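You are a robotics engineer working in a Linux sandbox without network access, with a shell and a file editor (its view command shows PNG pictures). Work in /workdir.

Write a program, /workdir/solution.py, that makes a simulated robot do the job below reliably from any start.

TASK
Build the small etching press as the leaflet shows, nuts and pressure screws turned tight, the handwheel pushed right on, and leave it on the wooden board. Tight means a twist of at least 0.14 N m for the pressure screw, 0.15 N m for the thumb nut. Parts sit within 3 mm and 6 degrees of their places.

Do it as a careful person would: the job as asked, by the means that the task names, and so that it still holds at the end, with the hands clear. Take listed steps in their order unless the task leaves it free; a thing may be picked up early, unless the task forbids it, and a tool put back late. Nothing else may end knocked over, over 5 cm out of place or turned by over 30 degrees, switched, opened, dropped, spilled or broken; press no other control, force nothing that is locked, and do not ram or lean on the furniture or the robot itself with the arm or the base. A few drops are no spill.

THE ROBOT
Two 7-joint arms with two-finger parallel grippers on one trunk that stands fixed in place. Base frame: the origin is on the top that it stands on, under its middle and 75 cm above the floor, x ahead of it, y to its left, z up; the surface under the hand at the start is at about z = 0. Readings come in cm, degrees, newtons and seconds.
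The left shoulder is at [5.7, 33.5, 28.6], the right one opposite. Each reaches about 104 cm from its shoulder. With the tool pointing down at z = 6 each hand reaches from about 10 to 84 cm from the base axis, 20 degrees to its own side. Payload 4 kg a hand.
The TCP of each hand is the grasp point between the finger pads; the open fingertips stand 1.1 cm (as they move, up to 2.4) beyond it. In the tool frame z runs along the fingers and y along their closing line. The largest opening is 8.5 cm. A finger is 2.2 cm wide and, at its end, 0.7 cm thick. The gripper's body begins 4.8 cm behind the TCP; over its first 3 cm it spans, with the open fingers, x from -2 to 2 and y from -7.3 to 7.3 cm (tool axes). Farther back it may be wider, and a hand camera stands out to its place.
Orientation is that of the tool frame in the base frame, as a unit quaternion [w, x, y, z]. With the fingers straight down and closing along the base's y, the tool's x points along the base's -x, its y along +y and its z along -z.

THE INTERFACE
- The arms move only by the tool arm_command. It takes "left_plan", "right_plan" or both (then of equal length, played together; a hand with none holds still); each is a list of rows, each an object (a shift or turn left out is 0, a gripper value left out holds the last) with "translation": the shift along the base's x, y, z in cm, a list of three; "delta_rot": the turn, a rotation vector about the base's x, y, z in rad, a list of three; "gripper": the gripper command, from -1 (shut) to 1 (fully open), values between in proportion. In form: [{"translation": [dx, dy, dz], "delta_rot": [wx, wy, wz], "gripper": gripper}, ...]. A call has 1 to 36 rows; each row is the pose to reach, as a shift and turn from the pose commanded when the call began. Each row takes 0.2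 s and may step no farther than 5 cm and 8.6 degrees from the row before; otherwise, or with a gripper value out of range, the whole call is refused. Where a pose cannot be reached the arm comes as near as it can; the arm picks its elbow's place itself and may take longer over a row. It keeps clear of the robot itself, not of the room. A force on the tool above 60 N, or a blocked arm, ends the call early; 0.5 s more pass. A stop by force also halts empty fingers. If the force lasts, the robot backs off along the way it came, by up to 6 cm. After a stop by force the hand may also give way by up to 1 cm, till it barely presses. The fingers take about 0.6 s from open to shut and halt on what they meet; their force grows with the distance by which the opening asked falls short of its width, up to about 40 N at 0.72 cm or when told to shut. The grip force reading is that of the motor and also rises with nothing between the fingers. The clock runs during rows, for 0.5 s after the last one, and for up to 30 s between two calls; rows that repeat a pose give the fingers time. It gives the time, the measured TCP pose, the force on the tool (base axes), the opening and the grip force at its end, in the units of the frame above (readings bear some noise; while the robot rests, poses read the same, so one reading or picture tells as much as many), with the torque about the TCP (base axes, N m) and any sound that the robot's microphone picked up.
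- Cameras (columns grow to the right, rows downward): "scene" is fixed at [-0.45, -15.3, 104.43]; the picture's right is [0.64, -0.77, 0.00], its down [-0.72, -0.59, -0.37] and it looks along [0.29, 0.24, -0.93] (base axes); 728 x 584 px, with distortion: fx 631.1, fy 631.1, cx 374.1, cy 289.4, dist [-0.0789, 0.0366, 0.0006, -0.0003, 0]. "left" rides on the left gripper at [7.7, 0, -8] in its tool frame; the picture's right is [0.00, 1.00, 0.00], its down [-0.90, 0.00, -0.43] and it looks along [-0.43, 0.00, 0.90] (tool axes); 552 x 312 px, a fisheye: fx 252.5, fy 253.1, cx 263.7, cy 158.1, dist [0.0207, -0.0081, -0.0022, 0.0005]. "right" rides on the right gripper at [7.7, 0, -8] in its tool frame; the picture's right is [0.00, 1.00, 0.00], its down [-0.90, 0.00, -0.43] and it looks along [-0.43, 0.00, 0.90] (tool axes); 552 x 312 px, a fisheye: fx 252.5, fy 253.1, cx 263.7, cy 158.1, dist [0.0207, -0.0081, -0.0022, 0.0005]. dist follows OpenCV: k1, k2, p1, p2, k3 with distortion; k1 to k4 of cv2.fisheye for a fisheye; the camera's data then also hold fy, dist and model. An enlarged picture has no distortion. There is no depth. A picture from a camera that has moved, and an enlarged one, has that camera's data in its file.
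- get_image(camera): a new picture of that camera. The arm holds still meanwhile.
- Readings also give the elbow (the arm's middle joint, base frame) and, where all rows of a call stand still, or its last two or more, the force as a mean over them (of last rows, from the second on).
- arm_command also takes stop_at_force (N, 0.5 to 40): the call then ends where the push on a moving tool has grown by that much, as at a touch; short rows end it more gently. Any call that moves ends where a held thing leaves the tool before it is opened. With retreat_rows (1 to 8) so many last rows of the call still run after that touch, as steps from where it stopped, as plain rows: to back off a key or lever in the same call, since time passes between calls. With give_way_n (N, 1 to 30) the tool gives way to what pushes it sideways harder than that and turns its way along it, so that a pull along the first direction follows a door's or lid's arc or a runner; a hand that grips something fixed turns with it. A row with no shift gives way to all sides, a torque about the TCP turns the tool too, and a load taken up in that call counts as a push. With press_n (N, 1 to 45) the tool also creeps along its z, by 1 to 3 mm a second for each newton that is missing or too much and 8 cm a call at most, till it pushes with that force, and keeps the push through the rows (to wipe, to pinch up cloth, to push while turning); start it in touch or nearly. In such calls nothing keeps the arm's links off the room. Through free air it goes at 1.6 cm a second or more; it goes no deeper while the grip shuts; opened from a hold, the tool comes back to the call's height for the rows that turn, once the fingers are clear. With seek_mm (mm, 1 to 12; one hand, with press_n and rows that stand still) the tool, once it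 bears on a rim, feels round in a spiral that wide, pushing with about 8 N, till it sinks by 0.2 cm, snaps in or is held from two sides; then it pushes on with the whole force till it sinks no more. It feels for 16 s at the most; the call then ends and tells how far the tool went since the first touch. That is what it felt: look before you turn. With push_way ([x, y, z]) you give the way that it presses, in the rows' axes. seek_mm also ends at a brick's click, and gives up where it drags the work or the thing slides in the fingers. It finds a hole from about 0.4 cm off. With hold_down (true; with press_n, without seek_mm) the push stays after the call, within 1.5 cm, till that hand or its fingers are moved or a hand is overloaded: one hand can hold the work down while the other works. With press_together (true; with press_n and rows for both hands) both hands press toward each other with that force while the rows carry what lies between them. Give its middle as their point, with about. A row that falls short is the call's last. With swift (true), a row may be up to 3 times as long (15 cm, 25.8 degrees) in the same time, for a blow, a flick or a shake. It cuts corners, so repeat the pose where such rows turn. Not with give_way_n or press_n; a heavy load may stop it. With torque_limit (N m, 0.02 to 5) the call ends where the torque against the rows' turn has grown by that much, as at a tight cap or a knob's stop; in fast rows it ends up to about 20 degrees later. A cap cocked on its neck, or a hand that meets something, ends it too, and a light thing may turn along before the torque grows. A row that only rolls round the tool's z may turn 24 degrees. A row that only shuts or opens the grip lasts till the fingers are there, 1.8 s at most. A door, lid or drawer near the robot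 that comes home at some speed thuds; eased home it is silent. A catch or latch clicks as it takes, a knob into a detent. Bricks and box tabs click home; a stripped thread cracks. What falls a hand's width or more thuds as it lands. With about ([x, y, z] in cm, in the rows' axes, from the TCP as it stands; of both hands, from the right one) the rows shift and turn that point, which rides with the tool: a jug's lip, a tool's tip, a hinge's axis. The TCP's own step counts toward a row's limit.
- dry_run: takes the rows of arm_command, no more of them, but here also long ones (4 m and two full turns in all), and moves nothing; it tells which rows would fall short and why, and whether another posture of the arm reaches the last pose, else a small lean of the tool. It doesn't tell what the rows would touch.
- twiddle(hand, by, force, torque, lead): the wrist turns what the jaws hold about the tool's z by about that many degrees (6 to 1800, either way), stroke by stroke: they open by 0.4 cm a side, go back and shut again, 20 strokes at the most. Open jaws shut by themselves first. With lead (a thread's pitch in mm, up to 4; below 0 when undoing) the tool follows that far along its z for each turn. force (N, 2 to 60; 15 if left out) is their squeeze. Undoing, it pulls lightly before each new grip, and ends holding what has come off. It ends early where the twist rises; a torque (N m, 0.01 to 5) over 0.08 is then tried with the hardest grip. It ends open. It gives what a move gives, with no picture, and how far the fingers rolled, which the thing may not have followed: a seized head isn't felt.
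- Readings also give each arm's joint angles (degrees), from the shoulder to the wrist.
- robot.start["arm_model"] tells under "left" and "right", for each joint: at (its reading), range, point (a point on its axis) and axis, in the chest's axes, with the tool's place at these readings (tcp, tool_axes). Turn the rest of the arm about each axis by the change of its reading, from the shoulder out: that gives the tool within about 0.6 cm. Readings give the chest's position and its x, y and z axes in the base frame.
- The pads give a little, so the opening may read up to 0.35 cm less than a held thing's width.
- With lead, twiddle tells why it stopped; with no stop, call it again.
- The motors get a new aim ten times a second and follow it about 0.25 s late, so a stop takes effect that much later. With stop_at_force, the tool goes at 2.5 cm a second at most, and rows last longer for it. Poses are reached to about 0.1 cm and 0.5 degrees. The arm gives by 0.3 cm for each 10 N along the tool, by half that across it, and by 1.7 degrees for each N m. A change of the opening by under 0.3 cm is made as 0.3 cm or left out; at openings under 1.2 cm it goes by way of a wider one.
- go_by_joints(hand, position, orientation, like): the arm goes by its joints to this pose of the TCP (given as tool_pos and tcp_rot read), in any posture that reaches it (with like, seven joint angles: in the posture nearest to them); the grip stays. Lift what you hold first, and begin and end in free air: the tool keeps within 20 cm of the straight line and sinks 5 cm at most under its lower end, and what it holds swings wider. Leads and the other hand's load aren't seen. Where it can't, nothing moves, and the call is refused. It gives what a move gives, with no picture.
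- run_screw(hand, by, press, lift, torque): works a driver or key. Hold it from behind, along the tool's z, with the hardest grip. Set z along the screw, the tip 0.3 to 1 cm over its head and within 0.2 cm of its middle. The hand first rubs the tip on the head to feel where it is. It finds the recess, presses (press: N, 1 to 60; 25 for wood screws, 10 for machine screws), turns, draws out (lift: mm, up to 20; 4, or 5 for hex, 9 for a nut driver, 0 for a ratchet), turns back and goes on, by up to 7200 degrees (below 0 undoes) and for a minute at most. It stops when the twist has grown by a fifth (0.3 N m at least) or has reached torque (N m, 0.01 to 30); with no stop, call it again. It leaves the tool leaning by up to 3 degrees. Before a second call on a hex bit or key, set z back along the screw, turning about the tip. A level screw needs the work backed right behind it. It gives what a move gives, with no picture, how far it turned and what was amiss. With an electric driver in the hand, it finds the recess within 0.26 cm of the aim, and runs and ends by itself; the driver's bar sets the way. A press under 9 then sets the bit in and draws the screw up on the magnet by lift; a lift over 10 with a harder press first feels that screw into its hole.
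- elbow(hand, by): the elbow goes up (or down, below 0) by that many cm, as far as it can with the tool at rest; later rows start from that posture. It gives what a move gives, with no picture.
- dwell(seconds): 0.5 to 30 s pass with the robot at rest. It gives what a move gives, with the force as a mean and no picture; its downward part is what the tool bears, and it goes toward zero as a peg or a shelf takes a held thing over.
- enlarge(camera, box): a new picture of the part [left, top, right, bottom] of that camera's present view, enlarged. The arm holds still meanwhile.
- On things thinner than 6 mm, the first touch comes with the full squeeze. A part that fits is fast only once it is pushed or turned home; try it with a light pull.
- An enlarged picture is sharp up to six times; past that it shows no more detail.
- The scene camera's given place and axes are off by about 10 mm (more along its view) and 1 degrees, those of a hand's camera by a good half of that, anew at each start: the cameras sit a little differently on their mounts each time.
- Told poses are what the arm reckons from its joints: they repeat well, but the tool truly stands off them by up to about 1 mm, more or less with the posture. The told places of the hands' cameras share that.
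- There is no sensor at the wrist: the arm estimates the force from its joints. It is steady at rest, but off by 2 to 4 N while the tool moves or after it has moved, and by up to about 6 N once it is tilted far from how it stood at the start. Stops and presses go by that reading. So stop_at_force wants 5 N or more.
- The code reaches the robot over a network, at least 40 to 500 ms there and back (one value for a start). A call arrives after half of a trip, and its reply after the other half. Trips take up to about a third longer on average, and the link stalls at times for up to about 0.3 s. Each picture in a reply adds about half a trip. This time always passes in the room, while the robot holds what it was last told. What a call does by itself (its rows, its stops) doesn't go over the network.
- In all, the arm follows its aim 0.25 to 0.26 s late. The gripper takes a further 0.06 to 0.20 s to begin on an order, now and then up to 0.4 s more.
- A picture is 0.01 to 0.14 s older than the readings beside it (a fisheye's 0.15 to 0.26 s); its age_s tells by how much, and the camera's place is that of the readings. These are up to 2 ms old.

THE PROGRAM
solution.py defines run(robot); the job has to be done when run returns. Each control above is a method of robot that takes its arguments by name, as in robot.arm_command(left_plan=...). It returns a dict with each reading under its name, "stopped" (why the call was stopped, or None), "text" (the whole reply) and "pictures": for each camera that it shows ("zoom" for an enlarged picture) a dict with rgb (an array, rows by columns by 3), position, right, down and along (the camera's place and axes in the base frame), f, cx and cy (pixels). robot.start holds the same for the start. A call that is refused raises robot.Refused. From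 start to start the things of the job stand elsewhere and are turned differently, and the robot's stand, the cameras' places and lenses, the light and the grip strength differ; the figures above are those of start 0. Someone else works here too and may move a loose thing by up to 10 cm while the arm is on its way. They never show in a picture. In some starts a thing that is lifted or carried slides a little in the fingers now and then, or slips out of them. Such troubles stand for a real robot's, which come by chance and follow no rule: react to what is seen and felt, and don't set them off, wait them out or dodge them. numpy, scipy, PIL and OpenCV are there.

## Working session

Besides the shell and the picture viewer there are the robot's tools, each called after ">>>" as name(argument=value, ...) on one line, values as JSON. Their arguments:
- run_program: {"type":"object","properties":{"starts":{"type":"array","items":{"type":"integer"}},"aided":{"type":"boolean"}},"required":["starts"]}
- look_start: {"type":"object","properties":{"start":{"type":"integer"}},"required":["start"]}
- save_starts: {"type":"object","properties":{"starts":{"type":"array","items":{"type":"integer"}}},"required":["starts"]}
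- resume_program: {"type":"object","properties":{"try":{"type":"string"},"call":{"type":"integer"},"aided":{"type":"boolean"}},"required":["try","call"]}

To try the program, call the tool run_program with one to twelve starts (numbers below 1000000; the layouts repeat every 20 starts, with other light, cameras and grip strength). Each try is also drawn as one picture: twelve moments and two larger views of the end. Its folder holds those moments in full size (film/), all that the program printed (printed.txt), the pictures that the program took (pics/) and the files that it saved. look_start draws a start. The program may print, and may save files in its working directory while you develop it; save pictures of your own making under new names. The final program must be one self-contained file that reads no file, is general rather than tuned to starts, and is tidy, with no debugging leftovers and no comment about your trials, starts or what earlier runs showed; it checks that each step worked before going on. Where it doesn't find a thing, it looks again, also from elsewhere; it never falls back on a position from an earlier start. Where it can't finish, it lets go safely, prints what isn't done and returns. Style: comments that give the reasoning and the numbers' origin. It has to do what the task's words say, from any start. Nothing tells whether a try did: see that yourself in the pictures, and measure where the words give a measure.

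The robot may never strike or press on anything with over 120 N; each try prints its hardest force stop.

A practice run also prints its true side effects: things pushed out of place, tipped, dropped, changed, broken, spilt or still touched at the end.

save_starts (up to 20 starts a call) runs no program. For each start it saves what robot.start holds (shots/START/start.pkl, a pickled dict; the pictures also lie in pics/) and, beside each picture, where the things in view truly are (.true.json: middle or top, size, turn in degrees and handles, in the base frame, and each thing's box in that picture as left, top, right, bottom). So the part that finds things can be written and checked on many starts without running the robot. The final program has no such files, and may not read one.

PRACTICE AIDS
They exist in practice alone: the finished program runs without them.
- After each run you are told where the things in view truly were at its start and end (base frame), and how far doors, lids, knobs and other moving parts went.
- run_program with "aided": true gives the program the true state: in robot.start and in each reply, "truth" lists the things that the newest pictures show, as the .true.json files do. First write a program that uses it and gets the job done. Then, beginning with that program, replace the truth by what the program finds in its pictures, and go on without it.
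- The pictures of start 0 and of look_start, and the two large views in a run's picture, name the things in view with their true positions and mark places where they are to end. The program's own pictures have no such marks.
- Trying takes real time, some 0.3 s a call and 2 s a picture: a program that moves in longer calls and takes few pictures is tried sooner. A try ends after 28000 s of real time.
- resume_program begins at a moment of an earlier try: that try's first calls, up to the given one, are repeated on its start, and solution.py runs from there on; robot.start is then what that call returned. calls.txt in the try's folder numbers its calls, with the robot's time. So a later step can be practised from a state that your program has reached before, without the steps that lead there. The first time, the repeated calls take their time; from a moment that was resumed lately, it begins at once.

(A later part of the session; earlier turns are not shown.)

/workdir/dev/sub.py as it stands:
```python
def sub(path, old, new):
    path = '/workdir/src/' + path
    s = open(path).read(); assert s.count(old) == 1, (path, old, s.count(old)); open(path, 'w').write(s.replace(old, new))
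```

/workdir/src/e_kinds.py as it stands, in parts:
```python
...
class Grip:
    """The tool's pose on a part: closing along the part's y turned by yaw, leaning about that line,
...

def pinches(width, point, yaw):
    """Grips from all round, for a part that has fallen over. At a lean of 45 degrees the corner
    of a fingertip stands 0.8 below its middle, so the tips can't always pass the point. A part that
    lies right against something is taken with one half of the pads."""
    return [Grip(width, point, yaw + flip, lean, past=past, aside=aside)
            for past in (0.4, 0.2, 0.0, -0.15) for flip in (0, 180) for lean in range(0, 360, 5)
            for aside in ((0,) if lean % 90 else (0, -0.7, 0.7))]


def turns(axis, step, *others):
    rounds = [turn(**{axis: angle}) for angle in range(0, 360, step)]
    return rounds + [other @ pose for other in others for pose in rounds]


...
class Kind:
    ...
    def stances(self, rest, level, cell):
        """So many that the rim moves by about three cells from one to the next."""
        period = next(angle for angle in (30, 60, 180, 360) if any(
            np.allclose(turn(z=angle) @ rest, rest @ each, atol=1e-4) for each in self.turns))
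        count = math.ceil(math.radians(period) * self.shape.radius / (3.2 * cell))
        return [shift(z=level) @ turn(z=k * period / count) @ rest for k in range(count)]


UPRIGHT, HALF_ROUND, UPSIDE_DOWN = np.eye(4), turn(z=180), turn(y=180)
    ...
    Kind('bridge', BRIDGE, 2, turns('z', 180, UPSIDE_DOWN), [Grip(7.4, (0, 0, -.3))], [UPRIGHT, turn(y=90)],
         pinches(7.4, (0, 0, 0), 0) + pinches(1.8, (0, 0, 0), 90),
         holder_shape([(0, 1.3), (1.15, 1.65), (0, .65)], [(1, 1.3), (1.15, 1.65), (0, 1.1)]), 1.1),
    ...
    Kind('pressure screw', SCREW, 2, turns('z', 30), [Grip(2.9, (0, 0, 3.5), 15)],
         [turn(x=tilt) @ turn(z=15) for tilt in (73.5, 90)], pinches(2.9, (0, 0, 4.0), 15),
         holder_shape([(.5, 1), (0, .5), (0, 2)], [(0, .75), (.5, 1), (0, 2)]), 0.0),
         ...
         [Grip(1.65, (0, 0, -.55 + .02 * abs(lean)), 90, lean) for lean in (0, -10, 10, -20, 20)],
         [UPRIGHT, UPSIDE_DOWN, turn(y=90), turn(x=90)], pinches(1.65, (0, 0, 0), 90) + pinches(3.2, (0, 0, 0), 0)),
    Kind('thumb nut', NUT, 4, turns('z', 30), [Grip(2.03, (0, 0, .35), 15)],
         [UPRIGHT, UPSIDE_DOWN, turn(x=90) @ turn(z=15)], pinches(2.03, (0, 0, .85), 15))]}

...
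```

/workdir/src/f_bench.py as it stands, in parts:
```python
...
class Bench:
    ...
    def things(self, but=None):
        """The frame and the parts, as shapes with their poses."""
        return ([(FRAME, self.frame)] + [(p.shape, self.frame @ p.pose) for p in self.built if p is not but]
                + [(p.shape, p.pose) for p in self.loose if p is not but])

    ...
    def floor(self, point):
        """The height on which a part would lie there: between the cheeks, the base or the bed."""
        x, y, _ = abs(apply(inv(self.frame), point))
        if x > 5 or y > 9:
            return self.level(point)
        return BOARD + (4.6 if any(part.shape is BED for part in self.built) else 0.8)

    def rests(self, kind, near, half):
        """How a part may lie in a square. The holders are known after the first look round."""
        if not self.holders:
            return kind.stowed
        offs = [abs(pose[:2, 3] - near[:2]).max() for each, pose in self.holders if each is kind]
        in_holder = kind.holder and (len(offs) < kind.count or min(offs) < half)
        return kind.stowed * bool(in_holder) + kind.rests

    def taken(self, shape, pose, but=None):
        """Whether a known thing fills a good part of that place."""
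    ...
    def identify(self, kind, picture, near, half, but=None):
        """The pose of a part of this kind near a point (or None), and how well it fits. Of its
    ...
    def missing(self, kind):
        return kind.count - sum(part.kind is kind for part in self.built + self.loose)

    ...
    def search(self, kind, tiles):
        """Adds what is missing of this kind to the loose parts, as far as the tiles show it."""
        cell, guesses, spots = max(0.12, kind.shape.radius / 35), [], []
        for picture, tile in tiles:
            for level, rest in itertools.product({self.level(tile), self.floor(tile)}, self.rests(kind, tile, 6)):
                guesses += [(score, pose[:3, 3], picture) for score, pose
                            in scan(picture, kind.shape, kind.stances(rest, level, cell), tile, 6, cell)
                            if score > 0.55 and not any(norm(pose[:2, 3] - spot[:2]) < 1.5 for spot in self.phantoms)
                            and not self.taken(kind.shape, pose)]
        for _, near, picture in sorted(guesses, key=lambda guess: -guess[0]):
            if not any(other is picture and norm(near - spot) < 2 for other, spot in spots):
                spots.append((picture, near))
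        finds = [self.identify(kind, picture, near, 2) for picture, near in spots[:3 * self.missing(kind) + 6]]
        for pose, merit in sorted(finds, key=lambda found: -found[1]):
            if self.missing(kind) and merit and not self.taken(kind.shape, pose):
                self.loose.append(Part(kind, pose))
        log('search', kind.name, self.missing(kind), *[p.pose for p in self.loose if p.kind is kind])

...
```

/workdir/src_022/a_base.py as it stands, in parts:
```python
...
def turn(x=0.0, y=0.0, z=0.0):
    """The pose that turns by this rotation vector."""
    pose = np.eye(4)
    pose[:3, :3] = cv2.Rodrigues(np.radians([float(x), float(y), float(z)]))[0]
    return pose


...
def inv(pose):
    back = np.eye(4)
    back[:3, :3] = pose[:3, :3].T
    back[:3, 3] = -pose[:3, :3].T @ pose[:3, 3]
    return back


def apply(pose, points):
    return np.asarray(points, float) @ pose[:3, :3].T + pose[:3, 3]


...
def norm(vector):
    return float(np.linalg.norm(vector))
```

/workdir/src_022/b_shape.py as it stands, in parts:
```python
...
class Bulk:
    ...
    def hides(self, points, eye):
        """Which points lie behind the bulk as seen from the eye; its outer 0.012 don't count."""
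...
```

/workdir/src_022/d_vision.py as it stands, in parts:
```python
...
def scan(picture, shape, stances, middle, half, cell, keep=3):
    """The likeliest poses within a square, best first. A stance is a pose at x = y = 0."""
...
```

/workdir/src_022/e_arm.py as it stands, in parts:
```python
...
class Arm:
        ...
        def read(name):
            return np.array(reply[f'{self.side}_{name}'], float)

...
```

```bash
cd /workdir && cat src/d_vision.py src/e_arm.py
```

```text
# ----------------------------------------------------------------------------------------------
# Vision: a shape is found and measured by laying its edges on those of a picture
# ----------------------------------------------------------------------------------------------

def camera_pose(data):
    return pose_from(data['position'], [data['right'], data['down'], data['along']])


def tinted(image, colour):
    """Which pixels have this colour. Ratios of the channels don't change with the light;
    the wood lies at about 0.17 (red over green) and 0.26 (green over blue), the cloth near it."""
    red, green, blue = np.moveaxis(np.log(image + 8), -1, 0)
    warm, yellow, bright = red - green, green - blue, image.max(axis=-1)
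    grey = (abs(warm) < 0.11) & (abs(yellow) < 0.11)
    return {'brass': (yellow > 0.58) | (bright > 245) & (warm < 0.1) & (image[..., 1] > 240),
            'steel': grey & (bright > 90),
            'black': grey & (bright < 150) | (bright < 45),
            'brown': (warm > yellow + 0.08) & (warm < 0.75),
            'red': warm > yellow + 0.5,
            'green': warm < -0.1}[colour]


class Picture:
    """An enlarged (so undistorted) picture from a hand's camera."""

    def __init__(self, data, pose):
        self.pose = pose
        self.focal = data['f']
        self.centre = np.array([data['cx'], data['cy']])
        self.image = cv2.GaussianBlur(data['rgb'].astype(np.float32), (0, 0), 0.9)
        self.size = np.array(self.image.shape[1::-1])

    def pixels(self, in_camera):
        return self.centre + self.focal * in_camera[..., :2] / np.maximum(in_camera[..., 2:], 0.1)

    def project(self, points):
        return self.pixels(apply(inv(self.pose), points))

    def on_level(self, pixels, level):
        """Where the rays through these pixels meet a level."""
        rays = np.insert((np.asarray(pixels, float) - self.centre) / self.focal, 2, 1, axis=-1)
        rays = rays @ self.pose[:3, :3].T
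        return self.pose[:3, 3] + rays * (level - self.pose[2, 3]) / rays[..., 2:]

    def covers(self, pixels, margin=5):
        return ((pixels > margin) & (pixels < self.size - margin)).all(axis=-1)

    def sample(self, pixels):
        return cv2.remap(self.image, pixels.astype(np.float32), None, cv2.INTER_LINEAR,
                         borderMode=cv2.BORDER_REPLICATE)

    def nearest_edges(self, pixels, along, reach):
        """Across each model edge: how many pixels off the picture's edge lies, and its weight."""
        across = along[:, ::-1] * (-1, 1)
        step = max(0.5, reach / 20)
        steps = np.arange(-reach - 2 * step, reach + 2.01 * step, step)
        line = pixels[:, None] + steps[None, :, None] * across[:, None]
        colours = sum(self.sample(line + k * along[:, None]) for k in (-2, 0, 2)) / 3
        slope = np.linalg.norm(colours[:, 2:] - colours[:, :-2], axis=2) / (2 * step)
        before, here, after = slope[:, :-2], slope[:, 1:-1], slope[:, 2:]
        # Past 12 levels a pixel an edge is beyond doubt, so from there on nearness decides.
        merit = ((here >= after) & (here > before)) * np.minimum(here, 12 + 0.1 * here)
        merit = merit * np.exp(-(steps[2:-2] / reach) ** 2)
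        best = np.arange(len(pixels)), merit.argmax(axis=1)
        bend = np.minimum(before[best] - 2 * here[best] + after[best], -1e-6)
        offset = steps[2:-2][best[1]] + step * 0.5 * (before[best] - after[best]) / bend
        # Grain and soft shadows stay under about 2.5 levels a pixel.
        weight = np.clip((here[best] - 2.5) / 6, 0, 1) * (merit[best] > 0)
        return across, np.where(weight > 0, offset, 0), weight


def edges_in(picture, shape, in_camera, screens, most):
    """The shape's edge points that the picture shows: points, pixels and directions."""
    eye = inv(in_camera)[:3, 3]
    shown = shape.seen_from(eye, most)
    for screen, screen_pose in screens:
        to_screen = inv(screen_pose) @ picture.pose @ in_camera
        shown = shown[~screen.hides(apply(to_screen, shape.points[shown]), apply(to_screen, eye))]
    points = shape.points[shown]
    seen = apply(in_camera, points)
    pixels = picture.pixels(seen)
    along = picture.pixels(apply(in_camera, points + 0.01 * shape.ways[shown])) - pixels
    length = np.linalg.norm(along, axis=1)
    # An edge seen end on has no direction in the picture.
    keep = picture.covers(pixels) & (length > 0.002 * picture.focal / np.maximum(seen[:, 2], 0.1))
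    return points[keep], pixels[keep], along[keep] / length[keep, None]


def adjust(shape, picture, in_camera, spread, reach, screens):
    """Robust least squares for the unknowns x of in_camera(x), the shape's pose in the camera.

    spread says how far each unknown may be expected from 0, and reach how many pixels the edges
    may be off at first. Gives x and the share of the edge points that then match.
    """
    spread = np.asarray(spread, float)
    x = np.zeros(len(spread))
    for reach in [r for r in reach * 0.6 ** np.arange(8) if r > 3.2] + [3, 2.5, 2.5]:
        points, pixels, along = edges_in(picture, shape, in_camera(x), screens, 500)
        if len(points) < 12:
            return x, 0.0
        across, offset, weight = picture.nearest_edges(pixels, along, reach)
        moved = [picture.pixels(apply(in_camera(x + 1e-3 * unit), points)) - pixels
                 for unit in np.eye(len(x))]
        slope = 1e3 * (np.array(moved) * across).sum(axis=2).T
        step = np.zeros(len(x))
        for _ in range(6):
            # Neighbouring points share their errors, so four of them count as one.
            trust = weight / (1 + ((slope @ step - offset) / (reach / 3)) ** 2) / 4
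            firmness = slope.T @ (slope * trust[:, None]) + np.diag(spread ** -2)
            step = np.linalg.solve(firmness, slope.T @ (trust * offset) - x / spread ** 2)
        x = x + step
    # The shapes are true to about 0.02 cm, which in a close picture is more than a pixel.
    near = max(1.2, 0.025 * picture.focal / norm(in_camera(x)[:3, 3]))
    return x, float(np.mean(np.minimum(1, 2 * weight) * (abs(slope @ step - offset) < near)))


def plan_view(picture, colour, level, centre, half, cell):
    """A level square as the picture shows it: its edges, with doubled angles so that they have
    no sign, and where it has the colour."""
    line = np.arange(-round(half / cell), round(half / cell) + 1) * cell
    xs, ys = np.meshgrid(centre[0] + line, centre[1] + line)
    pixels = picture.project(np.dstack([xs, ys, np.full_like(xs, level)]))
    image = cv2.GaussianBlur(picture.sample(pixels), (0, 0), 0.6)
    gx, gy = (cv2.Sobel(image, cv2.CV_32F, *way, scale=1 / 8) for way in ((1, 0), (0, 1)))
    field = np.dstack([(gx * gx - gy * gy).sum(2), 2 * (gx * gy).sum(2)])
    # Saturating at about 7 levels a cell makes faint and glaring edges count alike.
    field /= np.linalg.norm(field, axis=2, keepdims=True) + 7 ** 2
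    field = np.dstack([field, tinted(image, colour)])
    return np.float32(field * picture.covers(pixels, 2)[..., None])


def scan(picture, shape, stances, middle, half, cell, keep=3):
    """The likeliest poses within a square, best first. A stance is a pose at x = y = 0."""
    span, pad = math.ceil(half / cell), math.ceil(1.5 * shape.radius / cell) + 2
    eye, middle = picture.pose[:3, 3], np.array(middle[:2])
    level = apply(stances[0], shape.inner)[:, 2].mean()
    field = plan_view(picture, shape.colour, level, middle, (span + pad) * cell, cell)
    if field[..., 2].sum() * cell ** 2 < 0.5:
        return []

    def flat(points):
        rays = apply(pose, points) - eye
        return (eye[:2] + rays[:, :2] * (level - eye[2]) / rays[:, 2:] - middle) / cell

    scores = []
    for stance in stances:
        pose = shift(*middle) @ stance
        shown = shape.seen_from(apply(inv(pose), eye), 120)
        spots = flat(np.vstack([shape.points[shown], shape.inner]))
        ways = flat(shape.points[shown] + 0.01 * shape.ways[shown]) - spots[:len(shown)]
        angle = 2 * np.arctan2(ways[:, 1], ways[:, 0])
        # The edges make up two thirds of the score and the colour one third.
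        weights = np.vstack([np.c_[-np.cos(angle), -np.sin(angle), 0 * angle] / len(angle),
                             np.tile([0, 0, 0.5 / len(shape.inner)], (len(shape.inner), 1))])
        cells = np.clip(np.round(spots).astype(int) + pad, 0, 2 * pad)
        low, high = cells.min(axis=0), cells.max(axis=0)
        stencil = np.zeros((*(high - low + 1)[::-1], 3), np.float32)
        np.add.at(stencil, tuple((cells - low).T[::-1]), weights)
        part = field[low[1]:high[1] + 2 * span + 1, low[0]:high[0] + 2 * span + 1]
        scores.append(cv2.matchTemplate(np.ascontiguousarray(part), stencil, cv2.TM_CCORR))
    best, which = np.max(scores, axis=0), np.argmax(scores, axis=0)
    apart = 2 * round(0.4 / cell) + 1
    peaks = np.argwhere(best >= cv2.dilate(best, np.ones((apart, apart))))
    peaks = peaks[np.argsort(-best[tuple(peaks.T)])[:keep]]
    return [(float(best[row, column]),
             shift(*middle + (np.array([column, row]) - span) * cell) @ stances[which[row, column]])
            for row, column in peaks]


# ----------------------------------------------------------------------------------------------
# An arm: its kinematics, its gripper's bulk, its moves and its camera
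# ----------------------------------------------------------------------------------------------

DOWN = turn(y=180)  # fingers down, closing along y, with the camera on the side of -x
WIDEST = 8.5
MOST_LEAN = 61  # degrees: any flatter, and the wrist would sweep over the parts at under 4 cm


def tool_pose(x, y, z, yaw=0.0):
    return shift(x, y, z) @ turn(z=yaw) @ DOWN


def lean_of(tool):
    return tilt_of(tool @ DOWN)


def tip_depth(opening):
    """The fingertips beyond the TCP: they swing on 5.75 cm links, and stand at 1.1 when open."""
    return 1.1 + math.sqrt(5.75 ** 2 - (opening / 2 - 0.55) ** 2) - 4.4


def finger_solids(opening):
    half, tip = opening / 2, tip_depth(opening)
    pad = box((-1.1, 1.1), (half, half + .7), (tip - 3.75, tip))
    backing = slab((-.7, .7), [(half + .7, tip - .1), (half + 1.4, tip - .8),
                               (half + 1.4, tip - 3.75), (half + .7, tip - 3.75)])
    links = slab((-1.95, 1.95), [(half + .1, tip - 3.9), (half + 1.5, tip - 3.75), (half + 3.1, tip - 5),
                                 (half + 3.1, tip - 6.5), (3.5, -9), (.7, -7)])
    # The outer knuckles stay 6.3 out even when the fingers are shut.
    out, back = 6.3 + 0.08 * opening, -6.3 - 0.28 * opening
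    knuckle = slab((-1, 1), [(half + 3.1, tip - 4.8), (out, back + .6), (out, back - .6), (3, -9), (half + 2, tip - 5)])
    return mirrored([pad, backing, links, knuckle], 1)


@functools.cache
def hand_shape(opening):
    """The fingers, the gripper's body, the wrist, the camera and the sensor head on the wrist."""
    return Shape('black', finger_solids(opening) + [
        box((-2, 2), (-3.7, 3.7), (-7.8, -4.8)), lathe([(-7.8, 3.8), (-14, 3.8)], sides=12),
        lathe([(-14, 4.7), (-33, 4.7)], sides=12), box((3, 9.4), (-1.8, 1.8), (-10, -6.4)),
        box((3, 7.6), (-4.5, 4.5), (-19, -15))], step=1.0)


class Mishap(Exception):
    """A part has slipped or a move went wrong; the step is begun again."""


class Arm:
    def __init__(self, robot, side):
        self.robot, self.side = robot, side
        self.holding = 0.0  # the width of the part in the fingers
        self.note(robot.start)
        self.lens = robot.start['pictures'][side]
        self.mount = inv(self.pose) @ camera_pose(self.lens)
        model = robot.start['arm_model'][side]
        chest = pose_from(robot.start['chest position'], robot.start['chest axes'])
        self.pivots = apply(chest, model['point'])
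        self.axes = np.array(model['axis']) @ chest[:3, :3].T
        self.home = chest @ pose_from(model['tcp'], model['tool_axes'])
        self.home_joints, self.limits = np.array(model['at']), np.array(model['range'])
        self.shoulder = self.pivots[1]

    def note(self, reply):
        def read(name):
            return np.array(reply[f'{self.side}_{name}'], float)

        self.pose = shift(*read('tool_pos'))
        self.pose[:3, :3] = Rotation.from_quat(np.roll(read('tcp_rot'), -1)).as_matrix()
        self.joints, self.opening = read('joint angles'), float(read('opening'))
        if self.opening < self.holding - 0.35:
            self.holding = 0.0
            raise Mishap('a part slipped')
        return reply

    # Kinematics

    def forward(self, joints):
        """The tool's pose, and how it shifts (cm) and turns (rad) per rad of each joint."""
        moved, pivots, axes = np.eye(4), [], []
        for pivot, axis, angle in zip(self.pivots, self.axes, joints - self.home_joints):
            pivots.append(apply(moved, pivot))
            axes.append(moved[:3, :3] @ axis)
            moved = moved @ shift(*pivot) @ turn(*axis * angle) @ shift(*-pivot)
        pose = moved @ self.home
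        return pose, np.hstack([np.cross(axes, pose[:3, 3] - np.array(pivots)), axes]).T

    def solve(self, pose):
        """The joints for a pose with the elbow straight up (joint 3 at 0), or None."""
        wrist = apply(pose, (0, 0, -31)) - self.shoulder
        # An upper arm of 42 and a forearm of 31.4 cm, folded by 143 to 16 degrees, span this.
        span = norm(wrist)
        if not 25.4 < span < 72.7:
            return None
        bend = 180 - math.degrees(math.acos((42 ** 2 + 31.4 ** 2 - span ** 2) / (2 * 42 * 31.4)))
        lift = math.degrees(math.acos(wrist[2] / span) - math.asin(31.4 * math.sin(math.radians(bend)) / span))
        heading = math.degrees(math.atan2(wrist[1], wrist[0]))
        joints = np.array([heading * np.sign(self.axes[0, 2]), lift, 0, bend, 0, 180 - lift - bend, 0])
        joints[6] = turn_of(inv(self.forward(joints)[0]) @ pose)[2] * np.sign(self.axes[6] @ self.home[:3, 2])
        for _ in range(25):
            reached, slopes = self.forward(joints)
            miss = np.r_[pose[:3, 3] - reached[:3, 3], np.radians(turn_of(pose @ inv(reached)))]
            if norm(miss[:3]) < 0.02 and norm(miss[3:]) < 0.001:
                joints = wrap(joints)
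                spare = np.minimum(joints - self.limits[:, 0], self.limits[:, 1] - joints)
                return joints if spare.min() > 1.5 and spare[6] > 8 else None
            slopes[:, 2] = 0
            step = np.degrees(np.linalg.lstsq(slopes, miss, rcond=None)[0])
            joints = joints + step / max(1, abs(step).max() / 20)
        return None

    # Moves

    def off(self, goal):
        """How far the tool is from a pose, with 3 degrees counting as 1 cm."""
        return norm((self.pose - goal)[:3, 3]) + norm(turn_of(inv(goal) @ self.pose)) / 3

    def rows_to(self, goal, step, spin=0.0):
        """Rows along the straight line; spin says which way round the vertical the tool goes."""
        way = goal[:3, 3] - self.pose[:3, 3]
        rest = turn_of(turn(z=-spin) @ goal @ inv(self.pose))
        count = max(1, math.ceil(norm(way) / step), math.ceil((abs(spin) + norm(rest)) / 8))
        return [{'translation': list(way * part),
                 'delta_rot': list(np.radians(turn_of(turn(z=spin * part) @ turn(*rest * part))))}
                for part in np.arange(1, count + 1) / count]

    def play(self, rows, opening=None, **options):
        if opening is not None:
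            rows = [{**row, 'gripper': min(1.0, 2 * opening / WIDEST - 1)} for row in rows]
        return self.note(self.robot.arm_command(**{f'{self.side}_plan': rows}, **options))

    def move(self, goal, opening=None, step=3.0, spin=0.0, **options):
        """Gives why the move was stopped, or None."""
        rows = self.rows_to(goal, step, spin)
        while len(rows) > 35:
            stopped = self.play(rows[:35], opening, **options)['stopped']
            if stopped:
                return stopped
            spin *= 1 - 35 / len(rows)
            rows = self.rows_to(goal, step, spin)
        return self.play(rows + rows[-1:], opening, **options)['stopped']

    def settle(self, goal, within, way=(0, 0, 1)):
        """The joints stick by about 0.05 cm, so the last bit across the way is asked for again.
        Whether the tool got near the pose at all."""
        for _ in range(3):
            stopped, miss = self.move(goal), (self.pose - goal)[:3, 3]
            if stopped or norm(np.cross(miss, way)) < within and norm(miss) < 0.12:
                break
        return not stopped and self.off(goal) < 0.7

    def grip(self, opening):
        self.holding = 0.0
        self.play([{}] * 3, opening)
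        return self.opening

    def twiddle(self, by, pitch, torque):
        """Gives how many degrees the fingers rolled, and whether they ended at that twist.
        They squeeze all they can: a light grip slips before the twist is felt to rise."""
        self.holding = 0.0
        reply = self.note(self.robot.twiddle(hand=self.side, by=by, force=60, torque=torque, lead=pitch))
        return abs(reply['fingers rolled']), 'torque asked for' in reply['text']

    def go_by_joints(self, pose, joints):
        """Whether the robot found a way."""
        quaternion = np.roll(Rotation.from_matrix(pose[:3, :3]).as_quat(), 1)
        try:
            self.note(self.robot.go_by_joints(hand=self.side, position=list(pose[:3, 3]),
                                              orientation=list(quaternion), like=list(joints)))
        except self.robot.Refused:
            return False
        return True

    # The camera

    def look(self, points):
        """An enlarged picture that takes in these points. The fisheye is nearly equidistant."""
        rays = apply(inv(self.pose @ self.mount), points)
        off = np.hypot(rays[:, :1], rays[:, 1:2]) + 1e-9
        pixels = self.lens['f'] * np.arctan2(off, rays[:, 2:]) * rays[:, :2] / off
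        pixels += self.lens['cx'], self.lens['cy']
        size = np.array(self.lens['rgb'].shape[1::-1])
        corners = np.clip(pixels.min(0), 0, size - 30), np.clip(pixels.max(0), 30, size)
        reply = self.robot.enlarge(camera=self.side, box=[int(v) for v in np.ravel(corners)])
        picture = Picture(reply['pictures']['zoom'], self.pose @ self.mount)
        picture.tool, picture.fingers = self.pose, Bulk(finger_solids(self.opening))
        return picture
```

```bash
cd /workdir && cat dev/x_15.py dev/x_7.py dev/log.py dev/t_wall.py dev/env.py; ls runs | tail -40
```

```text
def wheel_job(robot, n):
    job, _ = resumed(robot, n, f'/workdir/runs/024_start{n}/state0.pkl')
    steps = leaflet()
    job.built = [s.part for s in steps[:-1]]
    job.loose = [p for p in job.loose if p.shape is WHEEL]
    job.busy = min(job.arms, key=lambda a: norm((a.pose - job.frame)[:2, 3]))
    return job, steps[-1]
def run(robot):
    job, _ = wheel_job(robot, 72)
    steps = leaflet(); step = steps[15]
    job.built = [s.part for s in steps[:15] + steps[16:17]]
    job.track_frame(job.busy)
    try: job.do(step)
    except Exception as e:
        import traceback; note(traceback.format_exc())
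    truth(job)
def run(robot):
    job = Job(Spy(robot)); steps = leaflet()
    try:
        job.build(steps)
        save_state(job, 18)
        print('done')
    except Exception as e:
        import traceback; note(traceback.format_exc()); print('FAILED', len(job.built), repr(e))
        truth(job)
    job.withdraw()

# ---- development only ----
import pickle, time as _time
from PIL import Image
np.set_printoptions(suppress=True, linewidth=170, precision=3)
_N = [0]
def overlay(picture, items):
    im = np.clip(picture.rgb, 0, 255).astype(np.uint8).copy()
    for shape, pose in items:
        _, px, _ = edges_in(picture, shape, inv(picture.pose) @ pose, [(picture.fingers, picture.tool)], 500)
        for u in px:
            cv2.circle(im, (int(u[0] * 16), int(u[1] * 16)), 10, (255, 0, 255), -1, cv2.LINE_AA, 4)
    return im
def pstr(p):
    return f'{np.round(p[:3,3],3)} {np.round(turn_of(p),2)}'
def log(tag, *what):
    out, items, pic = [], [], None
    what = list(what)
    while what:
        w = what.pop(0)
        if isinstance(w, Picture): pic = w
        elif isinstance(w, Shape): items.append((w, what[0]))
        elif isinstance(w, np.ndarray) and w.shape == (4, 4): out.append(pstr(w))
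        elif isinstance(w, float): out.append(f'{w:.3f}')
        else: out.append(str(w))
    if pic is not None:
        _N[0] += 1
        name = f'v{_N[0]:03d}_{tag.replace(" ", "_")}'
        Image.fromarray(overlay(pic, items)).save(name + '.jpg', quality=88)
        pickle.dump(dict(data=dict(rgb=pic.rgb, f=pic.focal, cx=pic.centre[0], cy=pic.centre[1]), pose=pic.pose, tool=pic.tool,
                         opening=pic.opening, poses=[p for _, p in items]), open(name + '.pkl', 'wb'))
        out.append('-> ' + name)
    note(f'[{_CALLS[0]}|{_CALLS[1]:.0f}s]', tag, *out)
def note(*a):
    with open('log.txt', 'a') as f: print(*a, file=f)
_CALLS = [0, 0.0]
_look = Arm.look
def _look2(self, *a, **k):
    p = _look(self, *a, **k); p.opening = self.opening; return p
Arm.look = _look2
_anote = Arm.note
def _anote2(self, reply):
    self.reply, self.force = reply, np.array(reply[self.side + '_force']); return _anote(self, reply)
Arm.note = _anote2
_pinit = Picture.__init__
def _pinit2(self, data, pose):
    _pinit(self, data, pose); self.rgb = data['rgb']
Picture.__init__ = _pinit2
class Spy:
    def __init__(s, r): s._r = r; s.start = r.start; s.Refused = r.Refused
    def __getattr__(s, n):
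        f = getattr(s._r, n)
        def g(**k):
            _CALLS[0] += 1
            try: r = f(**k)
            except s.Refused as e:
                note('REFUSED', n, e); raise
            _CALLS[1] = r.get('time_s', _CALLS[1]) if isinstance(r, dict) else _CALLS[1]
            t = r.get('text', '')
            extra = [l for l in t.splitlines() if l.strip() and not l.startswith(('time_s', 'left_', 'right_', 'chest', 'left joints allow', 'right joints allow'))]
            if n not in ('enlarge', 'get_image') and extra: note(f'   <{_CALLS[0]} {n}>', ' | '.join(extra)[:600])
            return r
        return g
def st(arm, tag=''):
    r = arm.reply
    log(tag, arm.side, np.round(arm.pose[:3, 3], 2), np.round(turn_of(arm.pose @ inv(DOWN)), 2), 'F', arm.force, 'M', r[arm.side + '_moment'], 'w', arm.opening, r[arm.side + '_grasp_force'])
def save_state(job, k):
    pickle.dump(dict(k=k, mounts=[a.mount for a in job.arms], frame=job.frame, board=job.board, busy=job.busy.side,
        holders=[(k.name, p) for k, p in job.holders], loose=[(p.kind.name, p.pose) for p in job.loose], built=[(p.kind.name, p.pose) for p in job.built]), open(f'state{k}.pkl', 'wb'))
    note(f'STATE {k} after call {_CALLS[0]}')
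def load_state(job, path):
    d = pickle.load(open(path, 'rb'))
    for a, m in zip(job.arms, d['mounts']):
        a.mount = m
        if a.side == d['busy']: job.busy = a
    job.frame, job.board = d['frame'], d['board']
    job.loose = [Part(KINDS[n], p) for n, p in d['loose']]; job.built = [Part(KINDS[n], p) for n, p in d['built']]
    job.holders = [(KINDS[n], p) for n, p in d.get('holders', [])]
    if not job.holders:
        d0 = pickle.load(open(path[:path.rindex('state')] + 'state0.pkl', 'rb'))
        job.holders = [(KINDS[n], p @ inv(KINDS[n].stowed[0])) for n, p in d0['loose'] if KINDS[n].holder]
    return d['k']
class _Start:
    def __init__(s, r, n):
        s._r = r; s.Refused = r.Refused; s.start = pickle.load(open(f'/workdir/shots/{n}/start.pkl', 'rb'))
    def __getattr__(s, n): return getattr(s._r, n)
def resumed(robot, n, path):
    job = Job(Spy(_Start(robot, n))); k = load_state(job, path)
    r = job.robot.dwell(seconds=0.5)
    for a in job.arms: a.note(r)
    return job, k
_TRUTH = {}
def truth(job):
    r = job.robot.get_image(camera='scene')
    Image.fromarray(r['pictures']['scene']['rgb']).save(f'scene{_CALLS[0]}.jpg')
    for t in r.get('truth') or []: note('   TRUTH', t['name'], t.get('centre', t.get('top')), t.get('yaw'), t.get('tilt'))
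exec(open('/workdir/dev/env.py').read())
seed=int(sys.argv[1]); rng=np.random.default_rng(seed)
N={63:'024_start63',62:'024_start62'}
n=(63,62)[seed%2]
job=Job(FakeRobot(n)); load_state(job,f'runs/{N[n]}/state0.pkl'); all_=list(job.loose)
steps=leaflet()
for name,k in [('thumb nut',11),('pressure screw',15),('bridge',9),('bearing block',1),('bearing block',8),('guide roller',3)]*int(sys.argv[2]):
    K=KINDS[name]; job.built=[s.part for s in steps[:k]]
    left=[s.kind for s in steps[k:]]; job.loose=[]
    for kind in KINDS.values(): job.loose+=[p for p in all_ if p.kind is kind][:left.count(kind)*(kind is not K)]
    r=rng.integers(len(K.rests)); yaw=rng.uniform(0,360); y=rng.uniform(-20,20); gap=rng.choice([0,0,0.5])
    pose=shift(0,y,-BOARD)@turn(z=yaw)@K.rests[r]; C=apply(pose,K.shape.corners)
    pose=shift((17.65+0.55*(C[:,2]+BOARD)-C[:,0]).min()-gap)@pose
    if apply(pose,K.shape.corners)[:,0].min()<14.45: print(name,'does not fit'); continue
    job.loose.append(Part(K,job.board@pose))
    t=time.time(); plan=job.choose(steps[k])
    print(name,k,'rest',r,'yaw',round(yaw),'y',round(y),gap,'->',None if plan is None else (plan.arm.side,'detour'*(plan.step is not steps[k]),plan.grip.width,plan.grip.lean,plan.grip.past,plan.grip.aside,round(lean_of(plan.take))),round(time.time()-t),'s',flush=True)
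import pickle,time,glob,sys,os,json
for _f in sorted(glob.glob('/workdir/src/[a-y]_*.py')): exec(compile(open(_f).read(),_f,'exec'))
np.set_printoptions(suppress=True,linewidth=170,precision=3)
class FakeRobot:
    class Refused(Exception): pass
    def __init__(s,n): s.start=pickle.load(open(f'/workdir/shots/{n}/start.pkl','rb'))
exec(compile(open('/workdir/dev/log.py').read(),'log.py','exec'))
def load(p):
    d=pickle.load(open(p,'rb')); pic=Picture(d['data'],d['pose']); pic.tool=d['tool']; pic.opening=d['opening']; pic.fingers=Bulk(finger_solids(d['opening'])); pic.poses=d['poses']; return pic
def sheet(ims,out='/tmp/a.png',cols=3):
    h=max(i.shape[0] for i in ims);w=max(i.shape[1] for i in ims)
    W=np.zeros((h*((len(ims)+cols-1)//cols),w*cols,3),np.uint8)
    for k,i in enumerate(ims): W[(k//cols)*h:(k//cols)*h+i.shape[0],(k%cols)*w:(k%cols)*w+i.shape[1]]=i
    Image.fromarray(W).save(out)
017_start0
018_start0
019_start0
019_start1
019_start12
019_start3
019_start4
019_start9
020_start50
020_start51
020_start52
020_start53
020_start54
020_start55
020_start56
020_start57
020_start58
020_start59
020_start61
020_start69
021_start54
022_start60
022_start62
022_start63
022_start64
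022_start65
022_start66
022_start67
022_start68
022_start72
022_start74
022_start81
022_start89
024_start62
024_start63
024_start72
024_start81
025_start72
026_start72
027_start72
```

```bash
cd /workdir && cp -r src src_027 && cat dev/sub.py && python3 - <<'EOF'
exec(open('dev/sub.py').read())
sub('src/e_kinds.py', '''def pinches(width, point, yaw):
    """Grips from all round, for a part that has fallen over. At a lean of 45 degrees the corner
    of a fingertip stands 0.8 below its middle, so the tips can't always pass the point. A part that
    lies right against something is taken with one half of the pads."""
    return [Grip(width, point, yaw + flip, lean, past=past, aside=aside)
''', '''def pinches(width, point, yaw, roll=0.0):
    """Grips from all round, for a part that has fallen over. At a lean of 45 degrees the corner
    of a fingertip stands 0.8 below its middle, so the tips can't always pass the point. A part that
    lies right against something is taken with one half of the pads."""
    return [Grip(width, point, yaw + flip, lean, roll, past, aside)
''')
sub('src/e_kinds.py', '''def turns(axis, step, *others):''', '''def endwise(bottom, top):
    """Pinches by the bottom and the top, for a lying part with no room at its sides."""
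    return pinches(top - bottom, (0, (bottom + top) / 2, 0), 0, 90)


def turns(axis, step, *others):''')
sub('src/e_kinds.py', "pinches(7.4, (0, 0, 0), 0) + pinches(1.8, (0, 0, 0), 90),", "pinches(7.4, (0, 0, 0), 0) + pinches(1.8, (0, 0, 0), 90) + endwise(-.4, .4),")
sub('src/e_kinds.py', "pinches(2.9, (0, 0, 4.0), 15),", "pinches(2.9, (0, 0, 4.0), 15) + endwise(0, 4.7),")
sub('src/e_kinds.py', "[UPRIGHT, UPSIDE_DOWN, turn(y=90), turn(x=90)], pinches(1.65, (0, 0, 0), 90) + pinches(3.2, (0, 0, 0), 0)),", "[UPRIGHT, UPSIDE_DOWN, turn(y=90), turn(x=90)],\n         pinches(1.65, (0, 0, 0), 90) + pinches(3.2, (0, 0, 0), 0) + endwise(-.8, .8)),")
sub('src/e_kinds.py', "pinches(2.03, (0, 0, .85), 15))]}", "pinches(2.03, (0, 0, .85), 15) + endwise(0, 1.3))]}")
sub('src/f_bench.py', '''        cell, guesses, spots = max(0.12, kind.shape.radius / 35), [], []
        for picture, tile in tiles:
            for level, rest in itertools.product({self.level(tile), self.floor(tile)}, self.rests(kind, tile, 6)):
                guesses += [(score, pose[:3, 3], picture) for score, pose
                            in scan(picture, kind.shape, kind.stances(rest, level, cell), tile, 6, cell)
                            if score > 0.55 and not any(norm(pose[:2, 3] - spot[:2]) < 1.5 for spot in self.phantoms)
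                            and not self.taken(kind.shape, pose)]
''', '''        def possible(picture, pose):
            # A tall part of the press, seen at a slant, may pass for a loose one behind it.
            hidden = [shape.hides(apply(inv(at) @ pose, kind.shape.inner), apply(inv(at), picture.pose[:3, 3]))
                      for shape, at in self.things()]
            return not (np.any(hidden, axis=0).mean() > 0.5 or self.taken(kind.shape, pose)
                        or any(norm(pose[:2, 3] - spot[:2]) < 1.5 for spot in self.phantoms))

        cell, guesses, spots = max(0.12, kind.shape.radius / 35), [], []
        for picture, tile in tiles:
            for level, rest in itertools.product({self.level(tile), self.floor(tile)}, self.rests(kind, tile, 6)):
                guesses += [(score, pose[:3, 3], picture) for score, pose
                            in scan(picture, kind.shape, kind.stances(rest, level, cell), tile, 6, cell)
                            if score > 0.55 and possible(picture, pose)]
''')
sub('src/f_bench.py', '''        finds = [self.identify(kind, picture, near, 2) for picture, near in spots[:3 * self.missing(kind) + 6]]
        for pose, merit in sorted(finds, key=lambda found: -found[1]):
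            if self.missing(kind) and merit and not self.taken(kind.shape, pose):
''', '''        finds = [(*self.identify(kind, picture, near, 2), picture)
                 for picture, near in spots[:3 * self.missing(kind) + 6]]
        for pose, merit, picture in sorted(finds, key=lambda found: -found[1]):
            if self.missing(kind) and merit and possible(picture, pose):
''')
EOF
cat /tmp/b.py; cat dev/t_survey.py; grep -n "search\|gone" runs/027_start72/log.txt | head -40
```

```text
def sub(path, old, new):
    path = '/workdir/src/' + path
    s = open(path).read(); assert s.count(old) == 1, (path, old, s.count(old)); open(path, 'w').write(s.replace(old, new))
exec(open('/workdir/dev/env.py').read())
job=Job(FakeRobot(63)); load_state(job,'runs/024_start63/state0.pkl')
steps=leaflet(); job.built=[s.part for s in steps[:10]]
job.loose=[p for p in job.loose if p.kind.name in ('thumb nut','pressure screw','handwheel')]
base=list(job.loose)
def trial(name,rest,x,y,yaw,k):
    K=KINDS[name]; pose=job.board@shift(0,y,-BOARD)@turn(z=yaw)@K.rests[rest]
    xs=apply(inv(job.board)@pose,K.shape.corners)[:,0].max()
    pose=job.board@shift(x-xs)@inv(job.board)@pose
    job.loose=[p for p in base if p.kind is not K]+[Part(K,pose)]
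    t=time.time(); plan=job.choose(steps[k])
    print(name,rest,x,y,yaw,'->',None if plan is None else (plan.arm.side,'detour'*(plan.step is not steps[k]),plan.grip.width,plan.grip.lean,plan.grip.past,plan.grip.aside,round(lean_of(plan.take))),round(time.time()-t),'s',flush=True)
for yaw in (0,4,20,60,90): trial('bridge',0,17.65,-16.5,yaw,10)
trial('bridge',1,17.65,-16.5,0,10)
for r in (0,1,2): trial('thumb nut',r,17.65,-12,10,11)
trial('thumb nut',2,17.65,-12,80,11)
for yaw in (0,90,180,270): trial('pressure screw',0,17.65,-12,yaw,15)
for r,yaw in ((0,0),(0,90),(2,0),(2,90),(3,0),(3,90)): trial('bearing block',r,17.65,-8,yaw,8)
exec(open('/workdir/dev/t_held.py').read().split("if __name__")[0])
run,first=sys.argv[1],int(sys.argv[2])
job=job_at(run,0); old=job.loose
pics=[load(f'/workdir/runs/{run}/v{first+i:03d}_survey.pkl') for i in range(4)]
tiles=[(p,t) for p,y in zip(pics,(33,11,-11,-33)) for t in apply(job.board@shift(0,y),box((-11,0,11),(-5.5,5.5),(0,)))]
_fit=fit; FITS=[]
def fit(*a,**k):
    r=_fit(*a,**k); FITS.append(r); return r
_id=Job.identify
def ident(self,kind,picture,near,half,but=None):
    FITS.clear(); pose,w=_id(self,kind,picture,near,half,but)
    if pose is not None:
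        m=[f[1] for f in FITS if f[0] is pose][0]
        d=min(norm(p.pose[:2,3]-pose[:2,3]) for p in old if p.kind is kind)
        print(f'   {kind.name} {pose[:3,3].round(1)} tilt {tilt_of(pose):.0f} match {m:.2f} worth {w:.2f} d {d:.1f}')
    return pose,w
Job.identify=ident
job.loose=[]
for kind in KINDS.values():
    t=time.time(); job.search(kind,tiles); print(kind.name,job.missing(kind),[round(min(norm(p.pose[:2,3]-q.pose[:2,3]) for p in old if p.kind is kind),1) for q in job.loose if q.kind is kind],f'{time.time()-t:.0f}s')
15:[39|2272s] search pressure screw 0 [49.798 -2.869  0.38 ] [ 71.68 -16.11   4.05]
21:[51|2330s] search pressure screw 0 [49.848 -2.839  0.381] [ 71.71 -15.96   4.24]
27:[64|2390s] search pressure screw 0 [50.197 -2.901  0.384] [ 71.03 -18.84   0.25]
33:[78|2450s] search pressure screw 0 [49.868 -2.868  0.381] [ 71.63 -16.29   3.79]
39:[91|2508s] search pressure screw 0 [20.683  2.985  2.348] [  10.07 -110.17 -103.8 ]
41:[95|2547s] gone -> v025_gone
48:[110|2586s] search pressure screw 0 [49.81  -2.838  0.382] [ 71.68 -16.13   4.02]
54:[124|2648s] search pressure screw 0 [49.876 -2.847  0.381] [ 71.66 -16.15   4.  ]
60:[137|2707s] search pressure screw 0 [50.073 -2.927  0.382] [ 71.23 -17.95   1.5 ]
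66:[150|2766s] search pressure screw 0 [49.805 -2.837  0.38 ] [ 71.68 -16.08   4.07]
72:[163|2825s] search pressure screw 0 [49.859 -2.875  0.381] [ 71.66 -16.18   3.96]
78:[178|2890s] search pressure screw 0 [21.155  3.331  2.349] [  19.72 -105.42  -96.73]
80:[182|2930s] gone -> v050_gone
87:[198|2971s] search pressure screw 0 [20.513  2.983  2.349] [  10.37 -110.03 -103.6 ]
89:[201|3006s] gone -> v055_gone
96:[217|3047s] search pressure screw 0 [49.925 -2.873 -0.324] [ 69.29 -19.5    9.08]
102:[231|3108s] search pressure screw 0 [21.274  3.339  2.349] [  21.04 -104.71  -95.69]
104:[235|3147s] gone -> v064_gone
111:[251|3189s] search pressure screw 0 [49.774 -2.872  0.38 ] [ 71.67 -16.06   4.1 ]
117:[265|3250s] search pressure screw 0 [50.182 -2.954  0.385] [ 71.05 -18.73   0.4 ]Traceback (most recent call last):
  File "<stdin>", line 2, in <module>
  File "<string>", line 3, in sub
FileNotFoundError: [Errno 2] No such file or directory: '/workdir/src/src/e_kinds.py'
```

```bash
cd /workdir && python3 - <<'EOF'
exec(open('dev/sub.py').read())
sub('e_kinds.py', '''def pinches(width, point, yaw):
    """Grips from all round, for a part that has fallen over. At a lean of 45 degrees the corner
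    of a fingertip stands 0.8 below its middle, so the tips can't always pass the point. A part that
    lies right against something is taken with one half of the pads."""
    return [Grip(width, point, yaw + flip, lean, past=past, aside=aside)
''', '''def pinches(width, point, yaw, roll=0.0):
    """Grips from all round, for a part that has fallen over. At a lean of 45 degrees the corner
    of a fingertip stands 0.8 below its middle, so the tips can't always pass the point. A part that
    lies right against something is taken with one half of the pads."""
    return [Grip(width, point, yaw + flip, lean, roll, past, aside)
''')
sub('e_kinds.py', '''def turns(axis, step, *others):''', '''def endwise(bottom, top):
    """Pinches by the bottom and the top, for a lying part with no room at its sides."""
    return pinches(top - bottom, (0, (bottom + top) / 2, 0), 0, 90)


def turns(axis, step, *others):''')
sub('e_kinds.py', "pinches(7.4, (0, 0, 0), 0) + pinches(1.8, (0, 0, 0), 90),", "pinches(7.4, (0, 0, 0), 0) + pinches(1.8, (0, 0, 0), 90) + endwise(-.4, .4),")
sub('e_kinds.py', "pinches(2.9, (0, 0, 4.0), 15),", "pinches(2.9, (0, 0, 4.0), 15) + endwise(0, 4.7),")
sub('e_kinds.py', "[UPRIGHT, UPSIDE_DOWN, turn(y=90), turn(x=90)], pinches(1.65, (0, 0, 0), 90) + pinches(3.2, (0, 0, 0), 0)),", "[UPRIGHT, UPSIDE_DOWN, turn(y=90), turn(x=90)],\n         pinches(1.65, (0, 0, 0), 90) + pinches(3.2, (0, 0, 0), 0) + endwise(-.8, .8)),")
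sub('e_kinds.py', "pinches(2.03, (0, 0, .85), 15))]}", "pinches(2.03, (0, 0, .85), 15) + endwise(0, 1.3))]}")
sub('f_bench.py', '''        cell, guesses, spots = max(0.12, kind.shape.radius / 35), [], []
        for picture, tile in tiles:
            for level, rest in itertools.product({self.level(tile), self.floor(tile)}, self.rests(kind, tile, 6)):
                guesses += [(score, pose[:3, 3], picture) for score, pose
                            in scan(picture, kind.shape, kind.stances(rest, level, cell), tile, 6, cell)
                            if score > 0.55 and not any(norm(pose[:2, 3] - spot[:2]) < 1.5 for spot in self.phantoms)
                            and not self.taken(kind.shape, pose)]
''', '''        def possible(picture, pose):
            # A tall part of the press, seen at a slant, may pass for a loose one behind it.
            hidden = [shape.hides(apply(inv(at) @ pose, kind.shape.inner), apply(inv(at), picture.pose[:3, 3]))
                      for shape, at in self.things()]
            return not (np.any(hidden, axis=0).mean() > 0.5 or self.taken(kind.shape, pose)
                        or any(norm(pose[:2, 3] - spot[:2]) < 1.5 for spot in self.phantoms))

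        cell, guesses, spots = max(0.12, kind.shape.radius / 35), [], []
        for picture, tile in tiles:
            for level, rest in itertools.product({self.level(tile), self.floor(tile)}, self.rests(kind, tile, 6)):
                guesses += [(score, pose[:3, 3], picture) for score, pose
                            in scan(picture, kind.shape, kind.stances(rest, level, cell), tile, 6, cell)
                            if score > 0.55 and possible(picture, pose)]
''')
sub('f_bench.py', '''        finds = [self.identify(kind, picture, near, 2) for picture, near in spots[:3 * self.missing(kind) + 6]]
        for pose, merit in sorted(finds, key=lambda found: -found[1]):
            if self.missing(kind) and merit and not self.taken(kind.shape, pose):
''', '''        finds = [(*self.identify(kind, picture, near, 2), picture)
                 for picture, near in spots[:3 * self.missing(kind) + 6]]
        for pose, merit, picture in sorted(finds, key=lambda found: -found[1]):
            if self.missing(kind) and merit and possible(picture, pose):
''')
EOF
sed -n 28,42p runs/027_start72/log.txt; sed -n 1,16p runs/027_start72/log.txt; cat dev/t_held.py | head -20
```

```text
[68|2427s] survey -> v017_survey
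[71|2432s] survey -> v018_survey
[73|2435s] survey -> v019_survey
[74|2440s] joints left [20.017 62.539 32.   ] [  -0.     -0.   -115.77] [  9.4   8.3  84.9 102.4  -8.3  77.2  13.4] [-65.   3.   0. 101.  -0.  76.   1.] 0.275
[78|2450s] survey -> v020_survey
[78|2450s] search pressure screw 0 [49.868 -2.868  0.381] [ 71.63 -16.29   3.79]
[81|2486s] survey -> v021_survey
[84|2491s] survey -> v022_survey
[86|2493s] survey -> v023_survey
[87|2499s] joints left [20.017 62.539 32.   ] [  -0.     -0.   -115.77] [  4.5   5.3  76.4 102.5  -5.3  76.6   9. ] [-65.   3.   0. 101.  -0.  76.   1.] 0.163
[91|2508s] survey -> v024_survey
[91|2508s] search pressure screw 0 [20.683  2.985  2.348] [  10.07 -110.17 -103.8 ]
[91|2508s] plan pressure screw 2.139 right [18.964  6.597  4.327] [ -0.    -0.   -64.55] 0.000 DETOUR [43.779 -9.788  1.287] [-29.98 -72.37 -63.86]
[95|2547s] gone -> v025_gone
[97|2555s] joints right [ 19.743 -62.481  32.   ] [  0.     0.   115.77] [ 40.8 -21.7  83.9 102.7  22.1  80.8 -25.5] [-65.   3.   0. 101.  -0.  76.   1.] 0.269
[2|2201s] frame [31.852  1.074  0.905] [-0.   -0.   -0.12] 0.936
[6|2206s] frame [31.841  1.065  0.897] [-0.01 -0.01 -0.07] 0.876
[7|2206s] measure [37.391  1.086  8.683] [0.18 0.21 7.56] 0.266 [5.551 0.027 7.785] [0.19 0.22 7.63] -> v001_measure
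[11|2213s] frame [31.846  1.087  0.897] [-0.01 -0.   -0.14] 0.867
[12|2213s] measure [37.313  1.043  8.69 ] [ 0.23  0.41 14.03] 0.292 [ 5.468 -0.031  7.792] [ 0.24  0.42 14.17] -> v002_measure
[17|2222s] frame [31.818  1.122  0.894] [ 0.   -0.   -0.19] 0.861
[18|2222s] measure [37.323  1.084  8.616] [ 0.07  0.12 14.81] 0.207 [ 5.506 -0.02   7.722] [ 0.07  0.13 15.  ] -> v003_measure
[23|2230s] frame [31.851  1.076  0.9  ] [ 0.02 -0.01 -0.25] 0.868
[24|2230s] measure [37.347  0.987  8.636] [-2.04 -0.71  1.99] 0.236 [ 5.497 -0.062  7.735] [-2.05 -0.71  2.24] -> v004_measure
[30|2251s] survey -> v005_survey
[32|2254s] survey -> v006_survey
[34|2256s] survey -> v007_survey
[35|2262s] joints left [20.017 62.539 32.   ] [  -0.     -0.   -115.77] [ 38.   -8.3  96.6 102.9   8.2  76.   -7.2] [-65.   3.   0. 101.  -0.  76.   1.] 0.241
[39|2272s] survey -> v008_survey
[39|2272s] search pressure screw 0 [49.798 -2.869  0.38 ] [ 71.68 -16.11   4.05]
[42|2308s] survey -> v009_survey
exec(open('/workdir/dev/env.py').read())
import re
os.chdir('/tmp')
def lines(run):
    k=None
    for l in open(f'/workdir/runs/{run}/log.txt'):
        if l.startswith('STATE'): k=int(l.split()[1])
        yield k, re.sub(r' +',' ',l).replace('[ ','[').replace(' ]',']')
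def job_at(run,k):
    job=Job(FakeRobot(0)); load_state(job,f'/workdir/runs/{run}/state{k}.pkl'); return job
def vec(s): return np.array(s.strip('[]').split(),float)
class Still:
    def __init__(s,pic): s.pic=pic; s.pose=pic.tool; s.opening=pic.opening
    def look(s,pts): return s.pic
steps=leaflet()
def log(*a): LAST[:] = a
LAST=[]
if __name__=='__main__':
  for run in sys.argv[1:]:
    for k,l in lines(run):
```

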